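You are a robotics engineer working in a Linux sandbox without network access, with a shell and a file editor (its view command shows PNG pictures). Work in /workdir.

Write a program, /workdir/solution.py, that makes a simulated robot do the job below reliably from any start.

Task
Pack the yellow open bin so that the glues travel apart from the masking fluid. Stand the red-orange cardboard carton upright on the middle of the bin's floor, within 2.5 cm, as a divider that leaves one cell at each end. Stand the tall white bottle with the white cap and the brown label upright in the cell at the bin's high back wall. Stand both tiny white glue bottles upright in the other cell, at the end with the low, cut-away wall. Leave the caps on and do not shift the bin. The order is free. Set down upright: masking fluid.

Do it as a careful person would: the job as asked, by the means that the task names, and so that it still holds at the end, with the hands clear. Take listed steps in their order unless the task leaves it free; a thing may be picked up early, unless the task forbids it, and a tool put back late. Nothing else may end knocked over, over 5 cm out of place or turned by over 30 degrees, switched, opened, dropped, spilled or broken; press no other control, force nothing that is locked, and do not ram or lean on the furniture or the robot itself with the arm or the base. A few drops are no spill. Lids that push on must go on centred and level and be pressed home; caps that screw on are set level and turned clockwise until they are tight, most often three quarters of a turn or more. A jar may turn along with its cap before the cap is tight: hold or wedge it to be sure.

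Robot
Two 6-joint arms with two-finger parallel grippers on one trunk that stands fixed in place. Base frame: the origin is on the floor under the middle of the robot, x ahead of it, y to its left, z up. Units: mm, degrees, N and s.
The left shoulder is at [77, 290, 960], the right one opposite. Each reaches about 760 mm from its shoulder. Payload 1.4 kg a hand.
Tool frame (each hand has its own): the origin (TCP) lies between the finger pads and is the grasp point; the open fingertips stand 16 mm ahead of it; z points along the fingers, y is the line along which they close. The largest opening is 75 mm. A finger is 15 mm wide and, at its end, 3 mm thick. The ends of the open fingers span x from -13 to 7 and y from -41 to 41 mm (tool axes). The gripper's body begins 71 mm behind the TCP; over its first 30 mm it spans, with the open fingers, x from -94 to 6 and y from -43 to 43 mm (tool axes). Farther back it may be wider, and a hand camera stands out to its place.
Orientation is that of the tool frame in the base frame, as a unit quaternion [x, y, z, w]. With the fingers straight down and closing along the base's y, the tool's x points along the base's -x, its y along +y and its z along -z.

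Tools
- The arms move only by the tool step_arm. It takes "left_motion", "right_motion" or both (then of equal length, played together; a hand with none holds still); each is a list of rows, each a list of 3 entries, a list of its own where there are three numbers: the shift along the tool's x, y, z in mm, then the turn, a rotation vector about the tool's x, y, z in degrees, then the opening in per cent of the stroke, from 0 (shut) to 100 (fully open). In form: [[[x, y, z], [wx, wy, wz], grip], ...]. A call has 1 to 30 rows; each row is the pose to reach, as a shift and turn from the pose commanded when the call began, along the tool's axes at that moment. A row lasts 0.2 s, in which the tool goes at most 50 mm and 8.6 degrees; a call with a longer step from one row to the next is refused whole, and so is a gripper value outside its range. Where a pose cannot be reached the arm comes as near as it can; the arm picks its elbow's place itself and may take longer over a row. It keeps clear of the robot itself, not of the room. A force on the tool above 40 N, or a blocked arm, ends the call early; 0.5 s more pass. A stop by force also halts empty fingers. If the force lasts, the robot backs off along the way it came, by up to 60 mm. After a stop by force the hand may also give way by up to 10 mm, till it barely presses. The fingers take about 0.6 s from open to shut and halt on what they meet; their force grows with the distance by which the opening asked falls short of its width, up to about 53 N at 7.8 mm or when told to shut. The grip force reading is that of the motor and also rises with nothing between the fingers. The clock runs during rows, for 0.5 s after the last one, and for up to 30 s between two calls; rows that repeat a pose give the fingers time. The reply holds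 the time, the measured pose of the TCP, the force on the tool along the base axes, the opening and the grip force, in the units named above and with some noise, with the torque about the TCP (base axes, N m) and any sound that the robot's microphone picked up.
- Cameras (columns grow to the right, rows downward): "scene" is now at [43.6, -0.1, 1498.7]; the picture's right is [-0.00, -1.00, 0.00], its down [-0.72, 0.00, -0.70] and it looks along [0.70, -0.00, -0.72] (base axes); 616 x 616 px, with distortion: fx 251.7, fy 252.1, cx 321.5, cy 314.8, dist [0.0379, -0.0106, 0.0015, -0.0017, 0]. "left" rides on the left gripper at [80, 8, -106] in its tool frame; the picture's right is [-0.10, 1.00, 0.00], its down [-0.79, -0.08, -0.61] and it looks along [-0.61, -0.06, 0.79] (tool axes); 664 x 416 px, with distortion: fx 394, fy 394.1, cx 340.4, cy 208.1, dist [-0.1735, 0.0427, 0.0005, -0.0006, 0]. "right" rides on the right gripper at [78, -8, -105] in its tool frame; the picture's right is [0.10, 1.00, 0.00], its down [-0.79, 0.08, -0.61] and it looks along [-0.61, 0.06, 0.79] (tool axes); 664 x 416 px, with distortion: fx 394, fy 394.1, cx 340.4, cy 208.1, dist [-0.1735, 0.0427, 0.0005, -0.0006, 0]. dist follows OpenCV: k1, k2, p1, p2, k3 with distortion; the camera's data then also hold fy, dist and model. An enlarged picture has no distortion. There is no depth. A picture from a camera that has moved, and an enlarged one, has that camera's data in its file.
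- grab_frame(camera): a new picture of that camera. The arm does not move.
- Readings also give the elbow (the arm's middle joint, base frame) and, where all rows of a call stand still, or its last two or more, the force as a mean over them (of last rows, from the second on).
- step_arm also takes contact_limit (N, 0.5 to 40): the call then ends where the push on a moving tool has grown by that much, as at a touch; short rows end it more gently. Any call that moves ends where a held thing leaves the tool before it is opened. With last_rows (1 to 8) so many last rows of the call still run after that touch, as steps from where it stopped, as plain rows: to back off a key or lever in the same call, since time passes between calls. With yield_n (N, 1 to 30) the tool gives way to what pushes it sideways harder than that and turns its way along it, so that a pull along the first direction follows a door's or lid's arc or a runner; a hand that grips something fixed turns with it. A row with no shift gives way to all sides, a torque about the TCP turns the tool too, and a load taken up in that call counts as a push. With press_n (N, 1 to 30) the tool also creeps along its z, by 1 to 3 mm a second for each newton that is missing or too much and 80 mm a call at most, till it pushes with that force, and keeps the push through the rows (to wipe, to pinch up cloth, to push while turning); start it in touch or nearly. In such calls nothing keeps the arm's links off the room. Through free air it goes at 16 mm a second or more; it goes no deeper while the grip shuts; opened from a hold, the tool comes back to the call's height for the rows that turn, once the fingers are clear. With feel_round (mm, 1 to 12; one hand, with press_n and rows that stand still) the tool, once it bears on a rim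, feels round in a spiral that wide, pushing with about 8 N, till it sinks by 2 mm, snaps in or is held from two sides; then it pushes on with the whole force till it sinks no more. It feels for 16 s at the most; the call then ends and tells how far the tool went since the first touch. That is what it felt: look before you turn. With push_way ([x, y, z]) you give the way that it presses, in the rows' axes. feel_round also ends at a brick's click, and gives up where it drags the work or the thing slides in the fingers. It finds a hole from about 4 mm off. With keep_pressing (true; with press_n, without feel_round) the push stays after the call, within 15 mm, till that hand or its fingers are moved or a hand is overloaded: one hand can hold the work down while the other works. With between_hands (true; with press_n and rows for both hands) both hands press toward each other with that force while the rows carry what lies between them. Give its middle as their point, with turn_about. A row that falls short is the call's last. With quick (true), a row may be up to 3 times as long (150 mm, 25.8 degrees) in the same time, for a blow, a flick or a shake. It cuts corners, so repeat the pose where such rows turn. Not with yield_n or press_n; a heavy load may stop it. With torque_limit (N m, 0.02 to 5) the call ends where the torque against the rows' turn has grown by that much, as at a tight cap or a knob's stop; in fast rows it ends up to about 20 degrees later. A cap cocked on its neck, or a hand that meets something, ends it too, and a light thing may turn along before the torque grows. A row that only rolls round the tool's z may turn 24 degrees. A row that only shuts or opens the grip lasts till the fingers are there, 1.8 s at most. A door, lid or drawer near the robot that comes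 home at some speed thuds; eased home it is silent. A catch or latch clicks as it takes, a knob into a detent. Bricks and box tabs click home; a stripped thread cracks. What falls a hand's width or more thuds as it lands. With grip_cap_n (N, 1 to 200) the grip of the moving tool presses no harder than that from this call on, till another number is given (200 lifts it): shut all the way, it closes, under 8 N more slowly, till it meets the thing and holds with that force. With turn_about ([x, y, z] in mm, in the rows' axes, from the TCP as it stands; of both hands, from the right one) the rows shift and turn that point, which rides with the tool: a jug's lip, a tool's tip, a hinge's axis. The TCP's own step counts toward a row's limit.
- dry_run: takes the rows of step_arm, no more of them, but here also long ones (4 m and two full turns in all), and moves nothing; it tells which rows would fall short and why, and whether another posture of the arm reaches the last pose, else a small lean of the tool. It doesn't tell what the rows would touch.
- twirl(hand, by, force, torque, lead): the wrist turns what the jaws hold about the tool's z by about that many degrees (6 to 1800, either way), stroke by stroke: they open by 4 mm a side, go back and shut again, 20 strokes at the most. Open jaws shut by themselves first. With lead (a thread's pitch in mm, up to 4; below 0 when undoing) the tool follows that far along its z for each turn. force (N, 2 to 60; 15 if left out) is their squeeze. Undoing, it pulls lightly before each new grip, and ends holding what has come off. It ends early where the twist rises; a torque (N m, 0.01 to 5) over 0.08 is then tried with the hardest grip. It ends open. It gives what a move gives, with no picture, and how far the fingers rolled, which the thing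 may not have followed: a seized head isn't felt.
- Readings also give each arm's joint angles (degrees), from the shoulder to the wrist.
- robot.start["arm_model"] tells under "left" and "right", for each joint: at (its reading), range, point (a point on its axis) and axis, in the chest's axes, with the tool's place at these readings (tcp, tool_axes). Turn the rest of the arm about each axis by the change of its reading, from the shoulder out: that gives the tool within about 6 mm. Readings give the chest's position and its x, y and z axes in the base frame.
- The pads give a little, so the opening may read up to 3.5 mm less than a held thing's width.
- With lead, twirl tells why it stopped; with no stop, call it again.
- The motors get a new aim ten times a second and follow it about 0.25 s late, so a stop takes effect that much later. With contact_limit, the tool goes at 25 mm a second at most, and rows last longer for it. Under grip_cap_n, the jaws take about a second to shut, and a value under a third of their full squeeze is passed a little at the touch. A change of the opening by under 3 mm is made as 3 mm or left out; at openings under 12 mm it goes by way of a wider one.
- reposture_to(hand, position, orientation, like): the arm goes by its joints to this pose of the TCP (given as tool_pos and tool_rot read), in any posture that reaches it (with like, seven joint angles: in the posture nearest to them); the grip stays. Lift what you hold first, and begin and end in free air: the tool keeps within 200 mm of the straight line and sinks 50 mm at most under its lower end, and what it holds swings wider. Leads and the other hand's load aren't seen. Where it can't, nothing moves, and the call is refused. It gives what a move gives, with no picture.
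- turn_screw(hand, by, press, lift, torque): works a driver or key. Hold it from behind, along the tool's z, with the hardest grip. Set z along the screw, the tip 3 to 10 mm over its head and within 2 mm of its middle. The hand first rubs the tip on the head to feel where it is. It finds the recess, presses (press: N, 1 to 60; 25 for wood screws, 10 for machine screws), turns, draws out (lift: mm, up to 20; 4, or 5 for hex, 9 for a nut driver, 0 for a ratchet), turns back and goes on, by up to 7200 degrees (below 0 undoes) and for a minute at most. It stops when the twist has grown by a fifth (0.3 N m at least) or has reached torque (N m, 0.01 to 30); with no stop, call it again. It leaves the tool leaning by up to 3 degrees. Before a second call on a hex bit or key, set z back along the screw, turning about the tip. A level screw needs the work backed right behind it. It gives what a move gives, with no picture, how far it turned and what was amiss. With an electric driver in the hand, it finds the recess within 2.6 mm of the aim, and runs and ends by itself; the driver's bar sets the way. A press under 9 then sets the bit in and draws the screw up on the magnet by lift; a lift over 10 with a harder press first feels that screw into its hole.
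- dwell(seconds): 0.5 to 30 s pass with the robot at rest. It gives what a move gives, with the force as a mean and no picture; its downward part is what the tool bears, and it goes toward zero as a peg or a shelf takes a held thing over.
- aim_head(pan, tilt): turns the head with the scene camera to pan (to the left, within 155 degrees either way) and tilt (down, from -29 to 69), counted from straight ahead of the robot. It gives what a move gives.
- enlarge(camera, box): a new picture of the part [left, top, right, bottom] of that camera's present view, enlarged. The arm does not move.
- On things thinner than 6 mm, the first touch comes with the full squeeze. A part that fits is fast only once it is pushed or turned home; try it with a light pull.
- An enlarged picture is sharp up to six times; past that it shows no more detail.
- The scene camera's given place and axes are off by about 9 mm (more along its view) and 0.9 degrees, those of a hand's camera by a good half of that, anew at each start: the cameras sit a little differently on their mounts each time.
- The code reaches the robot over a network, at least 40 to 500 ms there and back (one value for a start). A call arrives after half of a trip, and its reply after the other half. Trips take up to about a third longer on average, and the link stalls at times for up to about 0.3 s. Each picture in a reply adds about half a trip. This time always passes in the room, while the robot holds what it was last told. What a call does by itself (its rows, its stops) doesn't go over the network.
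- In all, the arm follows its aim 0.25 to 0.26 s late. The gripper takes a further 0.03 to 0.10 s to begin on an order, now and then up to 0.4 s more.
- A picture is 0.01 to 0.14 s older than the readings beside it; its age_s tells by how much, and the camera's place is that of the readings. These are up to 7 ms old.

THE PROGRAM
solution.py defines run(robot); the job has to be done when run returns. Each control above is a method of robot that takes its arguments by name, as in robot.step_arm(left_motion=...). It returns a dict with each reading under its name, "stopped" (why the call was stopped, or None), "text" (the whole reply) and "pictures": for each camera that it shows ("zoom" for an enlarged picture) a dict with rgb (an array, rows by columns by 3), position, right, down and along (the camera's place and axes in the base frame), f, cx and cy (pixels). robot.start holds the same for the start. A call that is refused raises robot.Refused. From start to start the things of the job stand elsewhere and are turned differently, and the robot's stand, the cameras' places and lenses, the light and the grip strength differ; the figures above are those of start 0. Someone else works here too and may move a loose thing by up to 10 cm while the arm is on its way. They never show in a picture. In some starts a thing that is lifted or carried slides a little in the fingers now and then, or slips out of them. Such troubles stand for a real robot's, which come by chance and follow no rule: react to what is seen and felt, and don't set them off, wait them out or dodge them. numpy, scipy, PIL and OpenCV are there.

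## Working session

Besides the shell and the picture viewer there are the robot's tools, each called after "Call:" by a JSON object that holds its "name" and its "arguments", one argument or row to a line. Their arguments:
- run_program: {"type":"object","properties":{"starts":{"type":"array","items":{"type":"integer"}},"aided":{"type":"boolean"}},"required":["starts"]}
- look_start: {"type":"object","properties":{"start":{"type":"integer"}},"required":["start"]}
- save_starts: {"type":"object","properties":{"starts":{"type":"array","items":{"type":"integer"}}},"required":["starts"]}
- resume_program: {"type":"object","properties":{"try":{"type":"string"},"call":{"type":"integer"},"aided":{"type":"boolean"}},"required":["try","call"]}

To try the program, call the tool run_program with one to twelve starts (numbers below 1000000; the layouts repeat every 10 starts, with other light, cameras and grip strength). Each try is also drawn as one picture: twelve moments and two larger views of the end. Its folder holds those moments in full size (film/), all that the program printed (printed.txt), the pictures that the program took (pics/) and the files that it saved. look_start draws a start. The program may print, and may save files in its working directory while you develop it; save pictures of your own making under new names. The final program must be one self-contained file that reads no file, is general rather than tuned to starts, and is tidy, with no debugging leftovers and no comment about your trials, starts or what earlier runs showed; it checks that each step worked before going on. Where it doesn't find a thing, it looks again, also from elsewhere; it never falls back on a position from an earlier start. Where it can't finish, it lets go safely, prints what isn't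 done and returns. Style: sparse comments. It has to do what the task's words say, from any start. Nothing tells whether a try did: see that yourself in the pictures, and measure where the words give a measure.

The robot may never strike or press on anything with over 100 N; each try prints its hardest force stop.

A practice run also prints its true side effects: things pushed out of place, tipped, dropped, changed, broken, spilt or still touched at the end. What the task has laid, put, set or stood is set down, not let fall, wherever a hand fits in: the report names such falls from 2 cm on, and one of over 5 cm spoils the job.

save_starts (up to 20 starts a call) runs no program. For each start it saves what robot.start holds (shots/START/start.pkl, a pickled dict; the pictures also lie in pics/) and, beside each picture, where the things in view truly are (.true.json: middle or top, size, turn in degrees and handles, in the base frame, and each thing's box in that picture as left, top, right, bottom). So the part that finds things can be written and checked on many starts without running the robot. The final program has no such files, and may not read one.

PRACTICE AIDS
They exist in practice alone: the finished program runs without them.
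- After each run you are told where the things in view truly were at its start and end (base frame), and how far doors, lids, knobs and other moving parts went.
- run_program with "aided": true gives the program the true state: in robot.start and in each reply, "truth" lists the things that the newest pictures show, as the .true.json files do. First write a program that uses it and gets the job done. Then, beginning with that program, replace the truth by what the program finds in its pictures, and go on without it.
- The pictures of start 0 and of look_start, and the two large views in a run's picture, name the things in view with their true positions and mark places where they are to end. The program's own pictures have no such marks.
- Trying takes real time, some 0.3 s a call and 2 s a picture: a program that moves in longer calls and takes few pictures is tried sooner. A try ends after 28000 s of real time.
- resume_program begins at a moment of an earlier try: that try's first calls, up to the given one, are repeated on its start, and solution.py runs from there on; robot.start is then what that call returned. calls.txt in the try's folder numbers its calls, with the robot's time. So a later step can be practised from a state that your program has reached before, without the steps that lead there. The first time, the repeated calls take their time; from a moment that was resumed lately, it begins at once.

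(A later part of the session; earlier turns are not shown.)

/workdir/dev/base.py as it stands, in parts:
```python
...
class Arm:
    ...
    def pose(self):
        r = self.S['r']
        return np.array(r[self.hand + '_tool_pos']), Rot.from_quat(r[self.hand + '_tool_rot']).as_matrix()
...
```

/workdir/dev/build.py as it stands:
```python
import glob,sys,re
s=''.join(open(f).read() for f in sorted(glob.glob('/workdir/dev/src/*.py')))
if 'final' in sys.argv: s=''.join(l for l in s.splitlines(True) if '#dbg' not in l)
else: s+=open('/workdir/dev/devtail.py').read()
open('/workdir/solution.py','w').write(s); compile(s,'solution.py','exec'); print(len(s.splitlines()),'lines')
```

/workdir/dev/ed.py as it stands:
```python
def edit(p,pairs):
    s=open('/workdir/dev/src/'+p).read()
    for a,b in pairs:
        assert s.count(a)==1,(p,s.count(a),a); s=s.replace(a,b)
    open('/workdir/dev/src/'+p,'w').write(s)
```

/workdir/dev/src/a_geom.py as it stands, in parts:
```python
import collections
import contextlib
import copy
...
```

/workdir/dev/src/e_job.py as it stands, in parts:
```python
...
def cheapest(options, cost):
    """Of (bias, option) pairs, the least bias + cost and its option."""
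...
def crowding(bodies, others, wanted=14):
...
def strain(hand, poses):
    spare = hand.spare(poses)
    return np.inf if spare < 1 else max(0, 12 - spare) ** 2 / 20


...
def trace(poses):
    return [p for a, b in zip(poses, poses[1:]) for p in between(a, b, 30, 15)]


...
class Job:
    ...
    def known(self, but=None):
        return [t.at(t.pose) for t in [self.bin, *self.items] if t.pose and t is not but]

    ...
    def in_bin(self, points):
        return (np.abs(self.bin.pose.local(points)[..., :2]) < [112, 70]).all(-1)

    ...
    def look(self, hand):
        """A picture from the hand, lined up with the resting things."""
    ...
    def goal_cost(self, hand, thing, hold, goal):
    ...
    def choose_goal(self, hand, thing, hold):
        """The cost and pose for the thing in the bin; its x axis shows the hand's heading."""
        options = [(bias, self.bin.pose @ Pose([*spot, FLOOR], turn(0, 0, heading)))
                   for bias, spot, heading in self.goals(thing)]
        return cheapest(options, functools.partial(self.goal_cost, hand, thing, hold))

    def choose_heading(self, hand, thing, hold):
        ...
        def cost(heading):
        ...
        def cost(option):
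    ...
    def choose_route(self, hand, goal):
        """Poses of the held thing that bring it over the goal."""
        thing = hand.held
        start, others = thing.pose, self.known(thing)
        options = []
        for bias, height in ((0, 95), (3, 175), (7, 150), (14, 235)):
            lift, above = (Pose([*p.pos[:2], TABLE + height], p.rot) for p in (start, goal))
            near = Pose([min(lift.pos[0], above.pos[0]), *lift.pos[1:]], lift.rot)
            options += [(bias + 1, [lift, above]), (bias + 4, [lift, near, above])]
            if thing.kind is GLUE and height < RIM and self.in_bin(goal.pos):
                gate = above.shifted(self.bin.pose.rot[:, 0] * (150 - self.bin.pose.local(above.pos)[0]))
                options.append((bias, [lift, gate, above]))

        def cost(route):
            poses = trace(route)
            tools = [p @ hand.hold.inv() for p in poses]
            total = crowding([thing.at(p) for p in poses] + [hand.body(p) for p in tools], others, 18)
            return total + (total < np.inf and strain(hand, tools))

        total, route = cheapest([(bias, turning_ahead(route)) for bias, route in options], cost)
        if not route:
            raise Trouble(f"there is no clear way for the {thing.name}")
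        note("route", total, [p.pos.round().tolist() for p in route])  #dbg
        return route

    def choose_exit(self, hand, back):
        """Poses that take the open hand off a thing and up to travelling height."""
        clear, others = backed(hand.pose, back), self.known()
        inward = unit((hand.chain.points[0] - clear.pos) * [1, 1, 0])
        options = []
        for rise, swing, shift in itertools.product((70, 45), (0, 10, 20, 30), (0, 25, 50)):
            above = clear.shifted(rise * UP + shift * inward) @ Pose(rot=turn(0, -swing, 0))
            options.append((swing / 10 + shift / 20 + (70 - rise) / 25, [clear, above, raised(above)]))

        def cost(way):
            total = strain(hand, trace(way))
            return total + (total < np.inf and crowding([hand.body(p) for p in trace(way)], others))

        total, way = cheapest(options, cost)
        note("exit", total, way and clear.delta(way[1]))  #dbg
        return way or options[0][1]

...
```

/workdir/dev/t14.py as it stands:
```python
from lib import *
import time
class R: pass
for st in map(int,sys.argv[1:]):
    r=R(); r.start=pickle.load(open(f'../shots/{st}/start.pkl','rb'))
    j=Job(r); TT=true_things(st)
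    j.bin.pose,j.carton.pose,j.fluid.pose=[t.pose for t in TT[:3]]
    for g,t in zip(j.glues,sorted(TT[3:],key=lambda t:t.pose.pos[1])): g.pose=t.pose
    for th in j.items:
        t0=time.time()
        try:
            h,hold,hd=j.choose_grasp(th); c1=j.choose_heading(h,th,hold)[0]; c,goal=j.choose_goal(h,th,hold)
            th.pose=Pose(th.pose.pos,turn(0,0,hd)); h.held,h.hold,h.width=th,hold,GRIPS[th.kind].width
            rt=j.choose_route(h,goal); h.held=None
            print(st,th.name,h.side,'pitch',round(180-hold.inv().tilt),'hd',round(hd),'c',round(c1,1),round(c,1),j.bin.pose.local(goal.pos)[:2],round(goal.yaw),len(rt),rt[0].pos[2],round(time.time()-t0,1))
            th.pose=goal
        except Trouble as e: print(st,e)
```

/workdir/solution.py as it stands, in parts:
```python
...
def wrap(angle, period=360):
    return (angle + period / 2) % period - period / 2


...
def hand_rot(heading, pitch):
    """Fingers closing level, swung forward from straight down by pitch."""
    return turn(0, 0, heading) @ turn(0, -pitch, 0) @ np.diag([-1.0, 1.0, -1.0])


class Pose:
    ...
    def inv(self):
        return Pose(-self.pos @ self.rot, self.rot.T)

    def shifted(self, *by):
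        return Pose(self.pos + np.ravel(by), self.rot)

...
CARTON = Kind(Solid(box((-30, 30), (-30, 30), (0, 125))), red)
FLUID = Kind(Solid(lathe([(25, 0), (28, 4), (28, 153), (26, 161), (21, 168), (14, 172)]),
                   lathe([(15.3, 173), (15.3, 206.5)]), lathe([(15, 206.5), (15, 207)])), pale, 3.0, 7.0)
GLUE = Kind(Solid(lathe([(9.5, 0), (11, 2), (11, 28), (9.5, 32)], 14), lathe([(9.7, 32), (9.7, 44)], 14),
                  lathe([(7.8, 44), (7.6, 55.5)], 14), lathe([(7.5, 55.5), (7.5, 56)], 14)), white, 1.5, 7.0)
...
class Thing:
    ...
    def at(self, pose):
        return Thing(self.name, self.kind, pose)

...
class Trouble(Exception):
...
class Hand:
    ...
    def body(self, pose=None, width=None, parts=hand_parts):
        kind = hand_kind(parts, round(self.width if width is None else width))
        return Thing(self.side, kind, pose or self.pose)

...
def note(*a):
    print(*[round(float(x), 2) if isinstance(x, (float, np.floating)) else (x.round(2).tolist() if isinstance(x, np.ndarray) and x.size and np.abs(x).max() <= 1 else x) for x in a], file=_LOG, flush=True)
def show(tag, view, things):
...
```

```bash
cd /workdir/dev && python - <<'EOF'
from ed import edit
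edit('e_job.py',[
("        total, route = cheapest([(bias, turning_ahead","        _, route = cheapest([(bias, turning_ahead"),
('note("route", total, ','note("route", _, '),
("        total, way = cheapest(options, cost)","        _, way = cheapest(options, cost)"),
('note("exit", total, ','note("exit", _, '),
])
edit('a_geom.py',[('''import collections
''','''"""Pack the bin: both glues at the low wall, the carton in the middle, the masking fluid at the high wall.

Things are found by laying the outlines of their shapes on the edges in the pictures. The same fits correct the
arms' readings and tell how a thing lies in the fingers.
"""
import collections
''')])
EOF
python build.py final && sed -n '/^# -* planning/,$p' ../solution.py
```

```text
1314 lines
# ---------------------------------------------------------------- planning

Grip = collections.namedtuple("Grip", "width weight squeeze height pitches opening release near far")
GRIPS = {GLUE: Grip(22, 0.0, 30, 43, (5, 10, 1, 16, 24, 32), 44, 34, 48, 130),
         CARTON: Grip(60, 1.0, 30, 95, (40, 46, 34, 52, 28, 58), STROKE, STROKE, 85, 160),
         FLUID: Grip(56, 4.4, 45, 138, (64, 58, 70, 52), STROKE, STROKE, 75, 150)}
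TRAVEL = TABLE + 290


def cheapest(options, cost):
    """Of (bias, option) pairs, the least bias + cost and its option."""
    least, chosen = np.inf, None
    for bias, option in sorted(options, key=lambda pair: pair[0]):
        if bias >= least:
            break
        total = bias + cost(option)
        if total < least:
            least, chosen = total, option
    return least, chosen


def best(scored, least):
    return max([(least, None), *scored], key=lambda pair: pair[0])[1]


def crowding(bodies, others, wanted=14):
    gap = np.inf
    for body, other in itertools.product(bodies, others):
        gap = min(gap, body.gap(other))
        if gap < 2:
            return np.inf
    return max(0, wanted - gap) ** 2 / 10


def strain(hand, poses):
    spare = hand.spare(poses)
    return np.inf if spare < 1 else max(0, 12 - spare) ** 2 / 20


def backed(pose, distance):
    return pose @ Pose((0, 0, -distance))


def raised(pose):
    """A pose at travelling height over this one, drawn a little toward the robot."""
    heading = np.clip(wrap(bearing(pose.rot[:, 1]) - 90), -60, 45)
    pitch = np.degrees(np.arccos(-pose.rot[2, 2]))
    return Pose([pose.pos[0] - 25, pose.pos[1], max(pose.pos[2], TRAVEL)], hand_rot(heading, max(pitch, 30)))


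def approach(grasp, grip):
    far = backed(grasp, grip.far)
    return [raised(far), far, backed(grasp, grip.near), grasp]


def trace(poses):
    return [p for a, b in zip(poses, poses[1:]) for p in between(a, b, 30, 15)]


def turning_ahead(poses):
    """The poses, and one halfway along each wide turn, so that it passes straight ahead as the wrist must."""
    way = poses[:1]
    for a, b in zip(poses, poses[1:]):
        if abs(b.yaw - a.yaw) > 120:
            way.append(a.changed([*(b.pos - a.pos) / 2, 0, 0, (b.yaw - a.yaw) / 2]))
        way.append(b)
    return way


def in_fingers(hand, thing, view, above):
    """A held thing's pose by the hand's picture; then the fit to the head's picture, if any, and its prior."""
    tool, turned = hand.pose.pos, axes6(hand.pose.rot)
    firm = turned @ covariance([2, 1, 2, 1, 2, 1]) @ turned.T
    loose = turned @ covariance([3, 1, 3, 1, 6, 1]) @ turned.T + covariance([0, 0, 6, 0, 0, 0])
    found = []
    for penalty, drop, spread in ((0, 0, firm), (3, 8, loose), (5, 24, loose)):
        slid = thing.at(thing.pose.shifted(0, 0, -drop))
        near = align([(view, slid)], tool, spread)
        merit, pose, fit, prior = near.merit - 0.3 * near.counts[0] - penalty, near.shift @ slid.pose, None, None
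        if above:
            prior = hand.spread() + near.cov + covariance([1.5, 1.5, 1.5, 0.7, 0.7, 0.7])
            fit = align([(above, thing.at(pose))], tool, prior)
            merit += fit.merit
        found.append((merit, pose, fit if fit and fit.support > 0.35 and fit.counts[0] > 40 else None, prior))
    return max(found, key=lambda f: f[0])[1:]


# ---------------------------------------------------------------- the job

class Job:
    def __init__(self, robot):
        self.robot = robot
        self.hands = [Hand(robot, side) for side in SIDES]
        self.head = None
        self.bin = Thing("bin", BIN)
        self.carton, self.fluid = Thing("carton", CARTON), Thing("masking fluid", FLUID)
        self.glues = [Thing("first glue", GLUE), Thing("second glue", GLUE)]
        self.items = [*self.glues, self.carton, self.fluid]
        self.unseen = set()  # What only the hands' cameras could make out.

    def known(self, but=None):
        return [t.at(t.pose) for t in [self.bin, *self.items] if t.pose and t is not but]

    def missing(self):
        return [t for t in (self.carton, self.fluid, *self.glues) if not t.pose]

    def in_bin(self, points):
        return (np.abs(self.bin.pose.local(points)[..., :2]) < [112, 70]).all(-1)

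    def in_place(self, thing):
        if not (self.bin.pose and thing.pose and self.in_bin(thing.pose.pos)):
            return False
        x, y, _ = self.bin.pose.local(thing.pose.pos)
        return {CARTON: np.hypot(x, y) < 18, FLUID: x < -45, GLUE: x > 42}[thing.kind]

    # -- looking with the head

    def zoom(self, point, half=70):
        view = self.head.zoom(point, half)
        view.blockers = [hand.body() for hand in self.hands] + self.known()
        return view

    def find_bin(self):
        self.head = Head(self.robot)
        for guess in scan(self.head.whole, self.bin, range(0, 360, 8), grid((250, 750), (-450, 450), 10), 2):
            view = self.head.zoom(guess.middle, 55)
            poses = [guess.pose.changed([0, 0, 0, 0, 0, yaw]) for yaw in (0, 180)]
            fits = [align([(view, self.bin.at(p))], guess.middle, [12, 12, 6, 0.6, 0.6, 5]) for p in poses]
            fit, pose = max(zip(fits, poses), key=lambda pair: pair[0].merit)
            if fit.support > 0.5:
                pose = fit.shift @ pose
                self.bin.pose = Pose([*pose.pos[:2], TABLE], turn(0, 0, pose.yaw))
                self.head.correction = self.bin.pose @ pose.inv()
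                return
        raise Trouble("the bin was not found")

    def settle(self, view, thing, spread=4.0):
        """Fit a resting thing to a picture; returns it and the fit."""
        yaw = 1.5 * spread if thing.kind is CARTON else 0.15 * spread
        reach = 2 * spread * view.scale(thing.middle)
        fit = Fit([(view, thing)], thing.middle, [spread, spread, 0.3, 0.1, 0.1, yaw], reach)
        pose = fit.shift @ thing.pose
        level = Pose([*pose.pos[:2], thing.pose.pos[2]], turn(0, 0, turn_of(fit.shift.rot)[2]) @ thing.pose.rot)
        return thing.at(level), fit

    def inspect(self, thing):
        return self.settle(self.zoom(thing.middle), thing)

    def has_moved(self, thing):
        """Whether the head can tell that the thing is no longer where it was."""
        seen, fit = self.inspect(thing)
        return fit.shares[0] > 0.3 and (fit.support < 0.42 or np.linalg.norm(seen.middle - thing.middle) > 7)

    def search(self, views, thing):
        """Where the thing may rest on the table or in the bin, the likeliest first."""
        yaws, step = (range(0, 90, 10), 6) if thing.kind is CARTON else ([0], 3.5)
        spots = grid(self.bin.pose.pos[0] + np.array([-130, 290]), self.bin.pose.pos[1] + np.array([-580, 580]), step)
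        spots[self.in_bin(spots), 2] += FLOOR
        found = []
        for view in views:
            view.blockers = [b for b in view.blockers if b.name in SIDES] + self.known(thing)
            for guess in scan(view, thing, yaws, spots, 3):
                guess, fit = self.settle(view, guess)
                if fit.support > thing.kind.enough - 0.1 and all(guess.gap(other) > -5 for other in self.known(thing)):
                    found.append((fit.score, guess))
        return [guess for _, guess in sorted(found, key=lambda pair: -pair[0])]

    def check_bin(self):
        for _ in range(3):
            if not self.bin.pose:
                self.find_bin()
            seen, fit = self.inspect(self.bin)
            self.bin.pose = seen.pose if fit.support > 0.45 else None
            if self.bin.pose:
                return
        raise Trouble("the bin was not found")

    def survey(self):
        """Check with the head where everything is."""
        self.check_bin()
        for thing in self.items:
            if thing.pose and thing not in self.unseen:
                seen, fit = self.inspect(thing)
                needed = thing.kind.enough - (0.2 if self.in_place(thing) else 0.05)
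                thing.pose = seen.pose if fit.support > needed else None
        missing = self.missing()
        views = [self.zoom(self.bin.pose.pos + [50, y, 60]) for y in (0, 310, -310) if missing]
        for thing in missing:
            closer = [self.inspect(guess) for guess in self.search(views, thing)[:3]]
            thing.pose = best([(fit.score, seen.pose) for seen, fit in closer], thing.kind.enough)

    # -- looking with a hand

    def look(self, hand):
        """A picture from the hand, lined up with the resting things."""
        view = hand.snap()
        hand.aim(view, self.known())
        tries = []
        for more in (0, 0.1, 1):
            cov = hand.cov + more * covariance(hand.DOUBT)
            fit = align([(view, t) for t in self.known(hand.held)], hand.pose.pos, hand.spread(cov))
            tries.append((fit.merit - 6 * len(tries), fit, cov))
            if (fit.supports[fit.counts > 25] > 0.55).all():
                break
        _, fit, cov = max(tries, key=lambda t: t[0])
        if fit.counts[0] > 60 and fit.supports[0] < 0.3 and self.has_moved(self.bin):
            raise Trouble("the bin is not where it was")
        if (fit.supports[fit.counts > 25] > 0.45).any():
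            hand.cov = cov
            hand.learn(fit.shift.inv(), hand.spread(), fit.cov)
            hand.aim(view, self.known())
        return view

    def look_from(self, hand, y):
        hand.trail = [Pose([self.bin.pose.pos[0] - 170, y, TRAVEL], hand_rot(0, 8))]
        hand.move(hand.trail[0], step=36)
        view = self.look(hand)
        return view

    def hunt(self):
        """Look through the hands' cameras for what the head did not find; several pictures must agree."""
        views = []
        for hand in self.hands:
            hand.opening = STROKE
            with reported():
                for y in (40, 190, 340):
                    views.append(self.look_from(hand, self.bin.pose.pos[1] + SIDES[hand.side] * y))
            self.withdraw(hand)
        for thing in self.missing():
            found = []
            for guess in self.search(views, thing)[:8]:
                looks = [self.inspect(guess)] + [self.settle(view, guess) for view in views]
                agreed = sum(fit.shares[0] * fit.support for seen, fit in looks
                             if np.linalg.norm(seen.middle - guess.middle) < 9)
                found.append((agreed / (0.3 + sum(fit.shares[0] for _, fit in looks)), guess.pose))
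            thing.pose = best(found, 0.56)
            if thing.pose:
                self.unseen.add(thing)
            else:
                print(f"the {thing.name} was not found")

    def sight(self, hand, thing):
        """Check that the thing still rests where it was, and refine its place."""
        view = self.look(hand)
        seen, fit = self.settle(view, thing, 2.5)
        if fit.support < 0.38 or fit.support < 0.62 and self.has_moved(thing):
            raise Trouble(f"the {thing.name} is not where it was")
        thing.pose = seen.pose

    def watch(self, hand):
        """Measure how the held thing lies in the fingers, and where that is."""
        thing = hand.held
        self.check_hold(hand)
        view = self.look(hand)
        above = None if thing.kind is GLUE else self.zoom(thing.middle - [0, 0, 40], 60)
        pose, fit, prior = in_fingers(hand, thing, view, above)
        if fit:
            pose = fit.shift @ pose
            hand.learn(fit.shift, prior, fit.cov)
        hand.hold_at(pose)

    def check_hold(self, hand):
        thing = hand.held
        width = GRIPS[thing.kind].width
        if hand.width < 0.35 * width:
            hand.held, hand.load, thing.pose = None, 0.0, None
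            raise Trouble(f"the {thing.name} is not in the fingers")
        if hand.load and hand.width < width - 12:
            hand.load = 0.0
            hand.hold_at(Pose(hand.pose.pos - 2 * thing.kind.solid.middle, turn(0, 0, thing.pose.yaw)))
            raise Trouble(f"the {thing.name} has slid down to its cap")

    # -- choosing

    def goals(self, thing):
        """(bias, spot in the bin, heading from the bin's axis) for setting a thing down."""
        ahead = -self.bin.pose.yaw
        if thing.kind is GLUE:
            spots = [(0, 85, 12), (0.5, 85, -12), (4, 80, 12), (10, 70, 12)]
            placed = [self.bin.pose.local(other.pose.pos)[1] for other in self.glues if self.in_place(other)]
            spots += [(y * first / 200, x, y) for x in (57, 54) for y in (-9, 9, -14, 14) for first in placed]
            return [(bias + (a / 8) ** 2, (x, y), 180 + a) for bias, x, y in spots for a in (0, 8, -8, 16, -16)]
        if thing.kind is CARTON:
            return [((wrap(side - ahead) / 45) ** 2 + (a / 7) ** 2, (4, 0), side + a)
                    for side in range(0, 360, 90) for a in (0, 10, -10, 20, -20)]
        face = -30
        if self.in_place(self.carton):
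            face = self.bin.pose.local(self.carton.pose(CARTON.solid.corners))[:, 0].min()
        spot = ((face - 105) / 2, 0)
        return [((wrap(a - ahead) / 90) ** 2 + (wrap(a) / 50) ** 2, spot, a) for a in range(0, 360, 15)]

    def goal_cost(self, hand, thing, hold, goal):
        grip, others = GRIPS[thing.kind], self.known(thing)
        tool = goal @ hold.inv()
        lifts = [tool.shifted(0, 0, z) for z in ((0, 45, 90) if thing.kind is GLUE else (0, 50, 100, 145))]
        leaving = [tool, backed(tool, grip.near / 2), backed(tool, grip.near)]
        total = crowding([thing.at(goal)], others)
        total += total < np.inf and strain(hand, lifts + leaving)
        return total + (total < np.inf and crowding(
            [hand.body(p, grip.release) for p in leaving] + [hand.body(p, grip.width) for p in lifts[1:]], others))

    def choose_goal(self, hand, thing, hold):
        """The cost and pose for the thing in the bin; its x axis shows the hand's heading."""
        options = [(bias, self.bin.pose @ Pose([*spot, FLOOR], turn(0, 0, heading)))
                   for bias, spot, heading in self.goals(thing)]
        return cheapest(options, functools.partial(self.goal_cost, hand, thing, hold))

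    def choose_heading(self, hand, thing, hold):
        grip, others = GRIPS[thing.kind], self.known(thing)
        first, step = (thing.pose.yaw, 90) if thing.kind is CARTON else (self.bin.pose.yaw, 7.5)
        headings = first + np.arange(0, 360, step)
        inward = -10 * SIDES[hand.side]

        def cost(heading):
            grasp = Pose(thing.pose.pos, turn(0, 0, heading)) @ hold.inv()
            way = approach(grasp, grip)
            lift = grasp.shifted(0, 0, 95 if thing.kind is GLUE else 150)
            total = strain(hand, way + [lift])
            total += total < np.inf and crowding([hand.body(grasp, grip.opening)], [thing], 7.5)
            return total + (total < np.inf and crowding(
                [hand.body(p, grip.opening) for p in trace(way + [lift])], others, 20))

        return cheapest([((wrap(h - inward) / 30) ** 2, wrap(h)) for h in headings if abs(wrap(h)) < 125], cost)

    def choose_grasp(self, thing):
        """The thing, a hand, the thing's pose in it and the heading to take it from; None where no hand can."""
        grip, headings = GRIPS[thing.kind], {}
        beside = "left" if thing.pose.pos[1] > self.bin.pose.pos[1] else "right"
        if self.in_bin(thing.pose.pos):
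            beside = "left" if (thing.kind is GLUE) == (self.bin.pose.rot[1, 0] > 0) else "right"

        def cost(option):
            hand, hold = option
            total = self.choose_goal(hand, thing, hold)[0]
            if total < np.inf:
                more, headings[option] = self.choose_heading(hand, thing, hold)
                total += more
            return total

        holds = [Pose((0, 0, grip.height), hand_rot(0, pitch)).inv() for pitch in grip.pitches]
        options = [(1.5 * rank + 25 * (hand.side != beside), (hand, hold))
                   for hand in self.hands for rank, hold in enumerate(holds)]
        _, option = cheapest(options, cost)
        if not option:
            print(f"no hand can take the {thing.name} to its place")
        return option and (thing, *option, headings[option])

    def choose_route(self, hand, goal):
        """Poses of the held thing that bring it over the goal."""
        thing = hand.held
        start, others = thing.pose, self.known(thing)
        options = []
        for bias, height in ((0, 95), (3, 175), (7, 150), (14, 235)):
            lift, above = (Pose([*p.pos[:2], TABLE + height], p.rot) for p in (start, goal))
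            near = Pose([min(lift.pos[0], above.pos[0]), *lift.pos[1:]], lift.rot)
            options += [(bias + 1, [lift, above]), (bias + 4, [lift, near, above])]
            if thing.kind is GLUE and height < RIM and self.in_bin(goal.pos):
                gate = above.shifted(self.bin.pose.rot[:, 0] * (150 - self.bin.pose.local(above.pos)[0]))
                options.append((bias, [lift, gate, above]))

        def cost(route):
            poses = trace(route)
            tools = [p @ hand.hold.inv() for p in poses]
            total = crowding([thing.at(p) for p in poses] + [hand.body(p) for p in tools], others, 18)
            return total + (total < np.inf and strain(hand, tools))

        _, route = cheapest([(bias, turning_ahead(route)) for bias, route in options], cost)
        if not route:
            raise Trouble(f"there is no clear way for the {thing.name}")
        return route

    def choose_exit(self, hand, back):
        """Poses that take the open hand off a thing and up to travelling height."""
        clear, others = backed(hand.pose, back), self.known()
        inward = unit((hand.chain.points[0] - clear.pos) * [1, 1, 0])
        options = []
        for rise, swing, shift in itertools.product((70, 45), (0, 10, 20, 30), (0, 25, 50)):
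            above = clear.shifted(rise * UP + shift * inward) @ Pose(rot=turn(0, -swing, 0))
            options.append((swing / 10 + shift / 20 + (70 - rise) / 25, [clear, above, raised(above)]))

        def cost(way):
            total = strain(hand, trace(way))
            return total + (total < np.inf and crowding([hand.body(p) for p in trace(way)], others))

        _, way = cheapest(options, cost)
        return way or options[0][1]

    # -- handling

    def pick(self, hand, thing, hold, heading):
        grip = GRIPS[thing.kind]

        def way():
            yaw = heading + (wrap(thing.pose.yaw - heading, 90) if thing.kind is CARTON else 0)
            thing.pose = Pose(thing.pose.pos, turn(0, 0, yaw))
            return approach(thing.pose @ hold.inv(), grip)

        hand.opening = grip.opening
        if not hand.tips:
            self.look_from(hand, (self.bin.pose.pos[1] + thing.pose.pos[1]) / 2)
        hand.trail = way()[:1]
        hand.move(way()[0], step=36)
        for stage in (1, 2):
            hand.trail = way()[:stage]
            hand.move(way()[stage], within=4)
            self.sight(hand, thing)
        if np.linalg.norm(hand.pose.delta(way()[2])) > 3:
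            hand.move(way()[2], within=2.5)
        hand.trail = way()[:3]
        hand.move(way()[3], step=15, within=2.5)
        self.sight(hand, thing)
        if np.linalg.norm(hand.pose.delta(way()[3])) > 3:
            hand.move(way()[3], step=15, within=2.5)
        hand.close(grip.squeeze)
        hand.held, hand.hold = thing, hand.pose.inv() @ thing.pose
        hand.hold.pos[1] = hold.pos[1]
        hand.cov += 2 * covariance(hand.DRIFT)
        self.check_hold(hand)

    def carry(self, hand, *poses, **options):
        """Move the held thing through the poses."""
        try:
            hand.move(*(p @ hand.hold.inv() for p in poses), **options)
        finally:
            self.check_hold(hand)

    def hover(self, hand, aim, low=False):
        """Bring the held thing to the aim by what the cameras show; it rises before it moves sideways."""
        thing = hand.held
        for _ in range(4):
            rise = aim.pos[2] - thing.pose.pos[2]
            if rise > 7:
                self.carry(hand, thing.pose.shifted(0, 0, rise), step=20, within=6)
            self.carry(hand, aim, step=18, within=None if low else 3)
            self.watch(hand)
            miss = thing.pose.delta(aim) * [1, 1, 0.4, 1, 1, 0.5]
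            miss[2] *= not low or miss[2] < 0
            if np.linalg.norm(miss) < 4:
                return

    def convey(self, hand, goal):
        """Take the held thing over the goal."""
        thing = hand.held
        for _ in range(3):
            lift, *rest = self.choose_route(hand, goal)
            self.carry(hand, lift, step=22, within=8)
            self.watch(hand)
            if np.linalg.norm(thing.pose.delta(lift)) < 12:
                break
        self.carry(hand, *rest, step=25)
        self.watch(hand)

    def touch_down(self, hand, goal):
        """Lower the held thing until it bears; returns how far over the goal that seems to be."""
        thing = hand.held
        for _ in range(8):
            before = thing.pose.pos[2]
            hand.press_toward(goal.shifted(0, 0, -3) @ hand.hold.inv())
            self.check_hold(hand)
            if thing.pose.pos[2] - goal.pos[2] < 2.5 or before - thing.pose.pos[2] < 1.5:
                break
        return thing.pose.pos[2] - goal.pos[2]

    def set_down(self, hand, goal):
        thing = hand.held
        top = thing.pose.pos[2] - goal.pos[2]
        for height in [top] + [h for h in (70, 14) if h < top - 25]:
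            if height < top and self.goal_cost(hand, thing, hand.hold, goal) == np.inf:
                raise Trouble(f"the {thing.name} has slid too far in the fingers")
            aim = goal.shifted(0, 0, height)
            if np.linalg.norm(thing.pose.delta(aim)) > 3:
                self.hover(hand, aim, height < 30)
        if self.touch_down(hand, goal) > 7:
            self.watch(hand)
            if self.touch_down(hand, goal) > 9:
                raise Trouble(f"something is in the way of the {thing.name}")
        self.let_go(hand, goal.pos[2])

    def let_go(self, hand, level):
        thing = hand.held
        grip = GRIPS[thing.kind]
        hand.bear(0)
        thing.pose = Pose([*thing.pose.pos[:2], level], turn(0, 0, thing.pose.yaw))
        hand.held = None
        hand.set_opening(grip.release)
        hand.trail = self.choose_exit(hand, grip.near)[::-1]

    def put_back(self, hand, origin):
        """Stand the held thing where it came from, by touch."""
        thing = hand.held
        with reported():
            if np.linalg.norm((thing.pose.pos - origin.pos)[:2]) > 25:
                lift, *rest = self.choose_route(hand, origin)
                self.carry(hand, lift, step=20, within=8)
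                self.carry(hand, *rest, step=20)
            if thing.pose.pos[2] > origin.pos[2] + 50:
                self.carry(hand, origin.shifted(0, 0, 40), step=18, within=4)
        if hand.held:
            level = TABLE + FLOOR * self.in_bin(thing.pose.pos)
            with reported():
                self.touch_down(hand, Pose([*thing.pose.pos[:2], level], thing.pose.rot))
            if hand.held:
                self.let_go(hand, level)

    def withdraw(self, hand):
        parked = Pose([280, 420 * SIDES[hand.side], TABLE + 360], hand_rot(0, 30))
        hand.trail.insert(0, parked)
        while hand.trail:
            with reported():
                hand.move(hand.trail.pop(), step=20 if len(hand.trail) > 2 else 36)

    def deliver(self, hand):
        thing, goal = hand.held, None
        if GRIPS[thing.kind].weight:
            hand.bear(GRIPS[thing.kind].weight)
        self.carry(hand, thing.pose.shifted(0, 0, 35), step=15)
        self.watch(hand)
        for _ in range(2):
            if goal and self.goal_cost(hand, thing, hand.hold, goal) < np.inf:
                break
            goal = self.choose_goal(hand, thing, hand.hold)[1]
            if not goal:
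                raise Trouble(f"there is no room for the {thing.name}")
            self.convey(hand, goal)
        self.set_down(hand, goal)

    def transfer(self, thing, hand, hold, heading):
        level = thing.pose.pos[2]
        self.unseen.discard(thing)
        with reported():
            self.pick(hand, thing, hold, heading)
            origin = Pose([*thing.pose.pos[:2], level], turn(0, 0, thing.pose.yaw))
            self.deliver(hand)
        if hand.held:
            self.put_back(hand, origin)
        if hand.opening < GRIPS[thing.kind].release:
            hand.set_opening(GRIPS[thing.kind].opening)
            hand.trail = self.choose_exit(hand, GRIPS[thing.kind].near)[::-1]
        self.withdraw(hand)

    def pack(self):
        for hand in self.hands:
            hand.trail = [Pose([hand.pose.pos[0] - 20, hand.pose.pos[1], TRAVEL + 10], hand_rot(0, 20))]
            self.withdraw(hand)
        attempts, hunts = collections.Counter(), 3
        while True:
            self.survey()
            if self.missing() and hunts:
                hunts -= 1
                self.hunt()
            glues = sorted((t for t in self.glues if t.pose), key=lambda t: np.linalg.norm(t.middle - self.bin.middle))
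            left = [t for t in (*glues, self.carton, self.fluid) if t.pose and not self.in_place(t) and attempts[t] < 4]
            plan = next(filter(None, map(self.choose_grasp, left)), None)
            if not plan:
                return
            attempts[plan[0]] += 1
            with reported():
                self.transfer(*plan)


def run(robot):
    job = Job(robot)
    with reported():
        job.pack()
    left = [t.name for t in job.items if not job.in_place(t)]
    print("not done: " + ", ".join(left) if left else "the bin is packed")
```

```bash
cd /workdir/dev && sed -i 's/h,hold,hd=j.choose_grasp(th)/_,h,hold,hd=j.choose_grasp(th)/; s/,round(time.time()-t0,1))/)/' t14.py && python t14.py 0 1 2 3 4 5 6 7 8 9 > /tmp/before.txt && python - <<'EOF'
from ed import edit
edit('e_job.py',[
('''def cheapest(options, cost):
    """Of (bias, option) pairs, the least bias + cost and its option."""
    least, chosen = np.inf, None
    for bias, option in sorted(options, key=lambda pair: pair[0]):
        if bias >= least:
            break
        total = bias + cost(option)
        if total < least:
            least, chosen = total, option
    return least, chosen
''','''def cheapest(options, costs):
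    """Of (bias, option) pairs, the least sum of the bias and what costs yields, and its option."""
    least, chosen = np.inf, None
    for bias, option in sorted(options, key=lambda pair: pair[0]):
        for total in itertools.accumulate(costs(option), initial=bias):
            if total >= least:
                break
        else:
            least, chosen = total, option
    return least, chosen
'''),
('''        view = self.look(hand)
        show("from", view, self.known() + [hand.body(parts=jaw_parts)])  #dbg
        return view
''','''        return self.look(hand)
'''),
("    def goal_cost(self,","    def goal_costs(self,"),
('''        total = crowding([thing.at(goal)], others)
        total += total < np.inf and strain(hand, lifts + leaving)
        return total + (total < np.inf and crowding(
            [hand.body(p, grip.release) for p in leaving] + [hand.body(p, grip.width) for p in lifts[1:]], others))
''','''        bodies = [hand.body(p, grip.release) for p in leaving] + [hand.body(p, grip.width) for p in lifts[1:]]
        yield crowding([thing.at(goal)], others)
        yield strain(hand, lifts + leaving)
        yield crowding(bodies, others)

    def has_room(self, hand, goal):
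        return sum(self.goal_costs(hand, hand.held, hand.hold, goal)) < np.inf
'''),
("functools.partial(self.goal_cost, hand","functools.partial(self.goal_costs, hand"),
("        def cost(heading):","        def costs(heading):"),
('''            total = strain(hand, way + [lift])
            total += total < np.inf and crowding([hand.body(grasp, grip.opening)], [thing], 7.5)
            return total + (total < np.inf and crowding(
                [hand.body(p, grip.opening) for p in trace(way + [lift])], others, 20))
''','''            yield strain(hand, way + [lift])
            yield crowding([hand.body(grasp, grip.opening)], [thing], 7.5)
            yield crowding([hand.body(p, grip.opening) for p in trace(way + [lift])], others, 20)
'''),
("if abs(wrap(h)) < 125], cost)","if abs(wrap(h)) < 125], costs)"),
('''        def cost(option):
            hand, hold = option
            total = self.choose_goal(hand, thing, hold)[0]
            if total < np.inf:
                more, headings[option] = self.choose_heading(hand, thing, hold)
                total += more
            note("option", hand.side, hold.inv().tilt, total, headings.get(option))  #dbg
            return total
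''','''        def costs(option):
            hand, hold = option
            yield self.choose_goal(hand, thing, hold)[0]
            cost, headings[option] = self.choose_heading(hand, thing, hold)
            note("option", hand.side, hold.inv().tilt, cost, headings.get(option))  #dbg
            yield cost
'''),
("        _, option = cheapest(options, cost)","        _, option = cheapest(options, costs)"),
("        def cost(route):","        def costs(route):"),
('''            total = crowding([thing.at(p) for p in poses] + [hand.body(p) for p in tools], others, 18)
            return total + (total < np.inf and strain(hand, tools))
''','''            yield crowding([thing.at(p) for p in poses] + [hand.body(p) for p in tools], others, 18)
            yield strain(hand, tools)
'''),
("for bias, route in options], cost)","for bias, route in options], costs)"),
('''        def cost(way):
            total = strain(hand, trace(way))
            return total + (total < np.inf and crowding([hand.body(p) for p in trace(way)], others))

        _, way = cheapest(options, cost)
''','''        def costs(way):
            yield strain(hand, trace(way))
            yield crowding([hand.body(p) for p in trace(way)], others)

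        _, way = cheapest(options, costs)
'''),
("if height < top and self.goal_cost(hand, thing, hand.hold, goal) == np.inf:","if height < top and not self.has_room(hand, goal):"),
("if goal and self.goal_cost(hand, thing, hand.hold, goal) < np.inf:","if goal and self.has_room(hand, goal):"),
])
EOF
python t14.py 0 1 2 3 4 5 6 7 8 9 > /tmp/after.txt; wc -l /tmp/before.txt /tmp/after.txt; diff /tmp/before.txt /tmp/after.txt && echo same; head -4 /tmp/after.txt
cat > v/inject2.py <<'EOF'

_n=collections.Counter(); _tr=Job.transfer; _td=Job.touch_down
def _transfer(self, thing, *a):
    _n[thing]+=1
    if _n[thing]==1 and thing is not self.glues[0]:
        thing.pose=thing.pose.shifted({GLUE:(-25,25,0),CARTON:(-30,-10,0),FLUID:(-50,-40,0)}[thing.kind]); note('INJECT move')
    if _n[thing]==2 and thing is self.fluid:
        a=(a[0],Pose((0,0,196),hand_rot(0,64)).inv(),a[2]); note('INJECT cap')
    return _tr(self, thing, *a)
def _touch(self, hand, goal):
    if _n[hand.held]==(2 if hand.held.kind is GLUE else 3) and self.in_bin(goal.pos):
        raise Trouble('injected')
    return _td(self, hand, goal)
Job.transfer=_transfer; Job.touch_down=_touch
EOF
python build.py && cat v/inject2.py >> ../solution.py
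```

```text
  40 /tmp/before.txt
  40 /tmp/after.txt
  80 total
same
0 first glue left pitch 5 hd 8 c 4.3 0.4 [85. 12.] -90 3 835.0
0 second glue left pitch 5 hd -8 c 0.0 1.1 [54. -9.] -90 3 835.0
0 carton right pitch 40 hd -17 c 0.8 2.6 [4. 0.] 0 2 915.0
0 masking fluid right pitch 64 hd 22 c 1.7 1.4 [-65.5  -0. ] 75 2 915.0
1398 lines
```

```bash
cd /workdir; ls; ls dev dev/src dev/v; wc -l solution.py dev/src/*.py; cat dev/v/inject2.py
```

```text
dev
pics
runs
shots
solution.py
start0
dev:
base.py
build.py
devtail.py
e1.py
e2.py
e3.py
ed.py
errs.sh
herr.pkl
hook_dump.py
htest.py
kin.py
lib.py
looks.py
m0.png
m1.png
m2.png
moves.py
replay.py
rp.sh
sh.py
sh2.py
sights.py
slides.py
src
src_v1
src_v2
stat.sh
stest.py
surv.py
t1.py
t10.py
t11.py
t12.py
t13.py
t14.py
t15.py
t16.py
t17.py
t18.py
t19.py
t2.py
t20.py
t21.py
t3.py
t4.py
t5.py
t6.py
t7.py
t8.py
t9.py
v
ws
wtest.py

dev/src:
a_geom.py
b_models.py
c_view.py
d_arm.py
e_job.py

dev/v:
a.py
b.py
c.py
inject.py
inject2.py
  1412 solution.py
   186 dev/src/a_geom.py
    42 dev/src/b_models.py
   282 dev/src/c_view.py
   244 dev/src/d_arm.py
   591 dev/src/e_job.py
  2757 total

_n=collections.Counter(); _tr=Job.transfer; _td=Job.touch_down
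def _transfer(self, thing, *a):
    _n[thing]+=1
    if _n[thing]==1 and thing is not self.glues[0]:
        thing.pose=thing.pose.shifted({GLUE:(-25,25,0),CARTON:(-30,-10,0),FLUID:(-50,-40,0)}[thing.kind]); note('INJECT move')
    if _n[thing]==2 and thing is self.fluid:
        a=(a[0],Pose((0,0,196),hand_rot(0,64)).inv(),a[2]); note('INJECT cap')
    return _tr(self, thing, *a)
def _touch(self, hand, goal):
    if _n[hand.held]==(2 if hand.held.kind is GLUE else 3) and self.in_bin(goal.pos):
        raise Trouble('injected')
    return _td(self, hand, goal)
Job.transfer=_transfer; Job.touch_down=_touch
```

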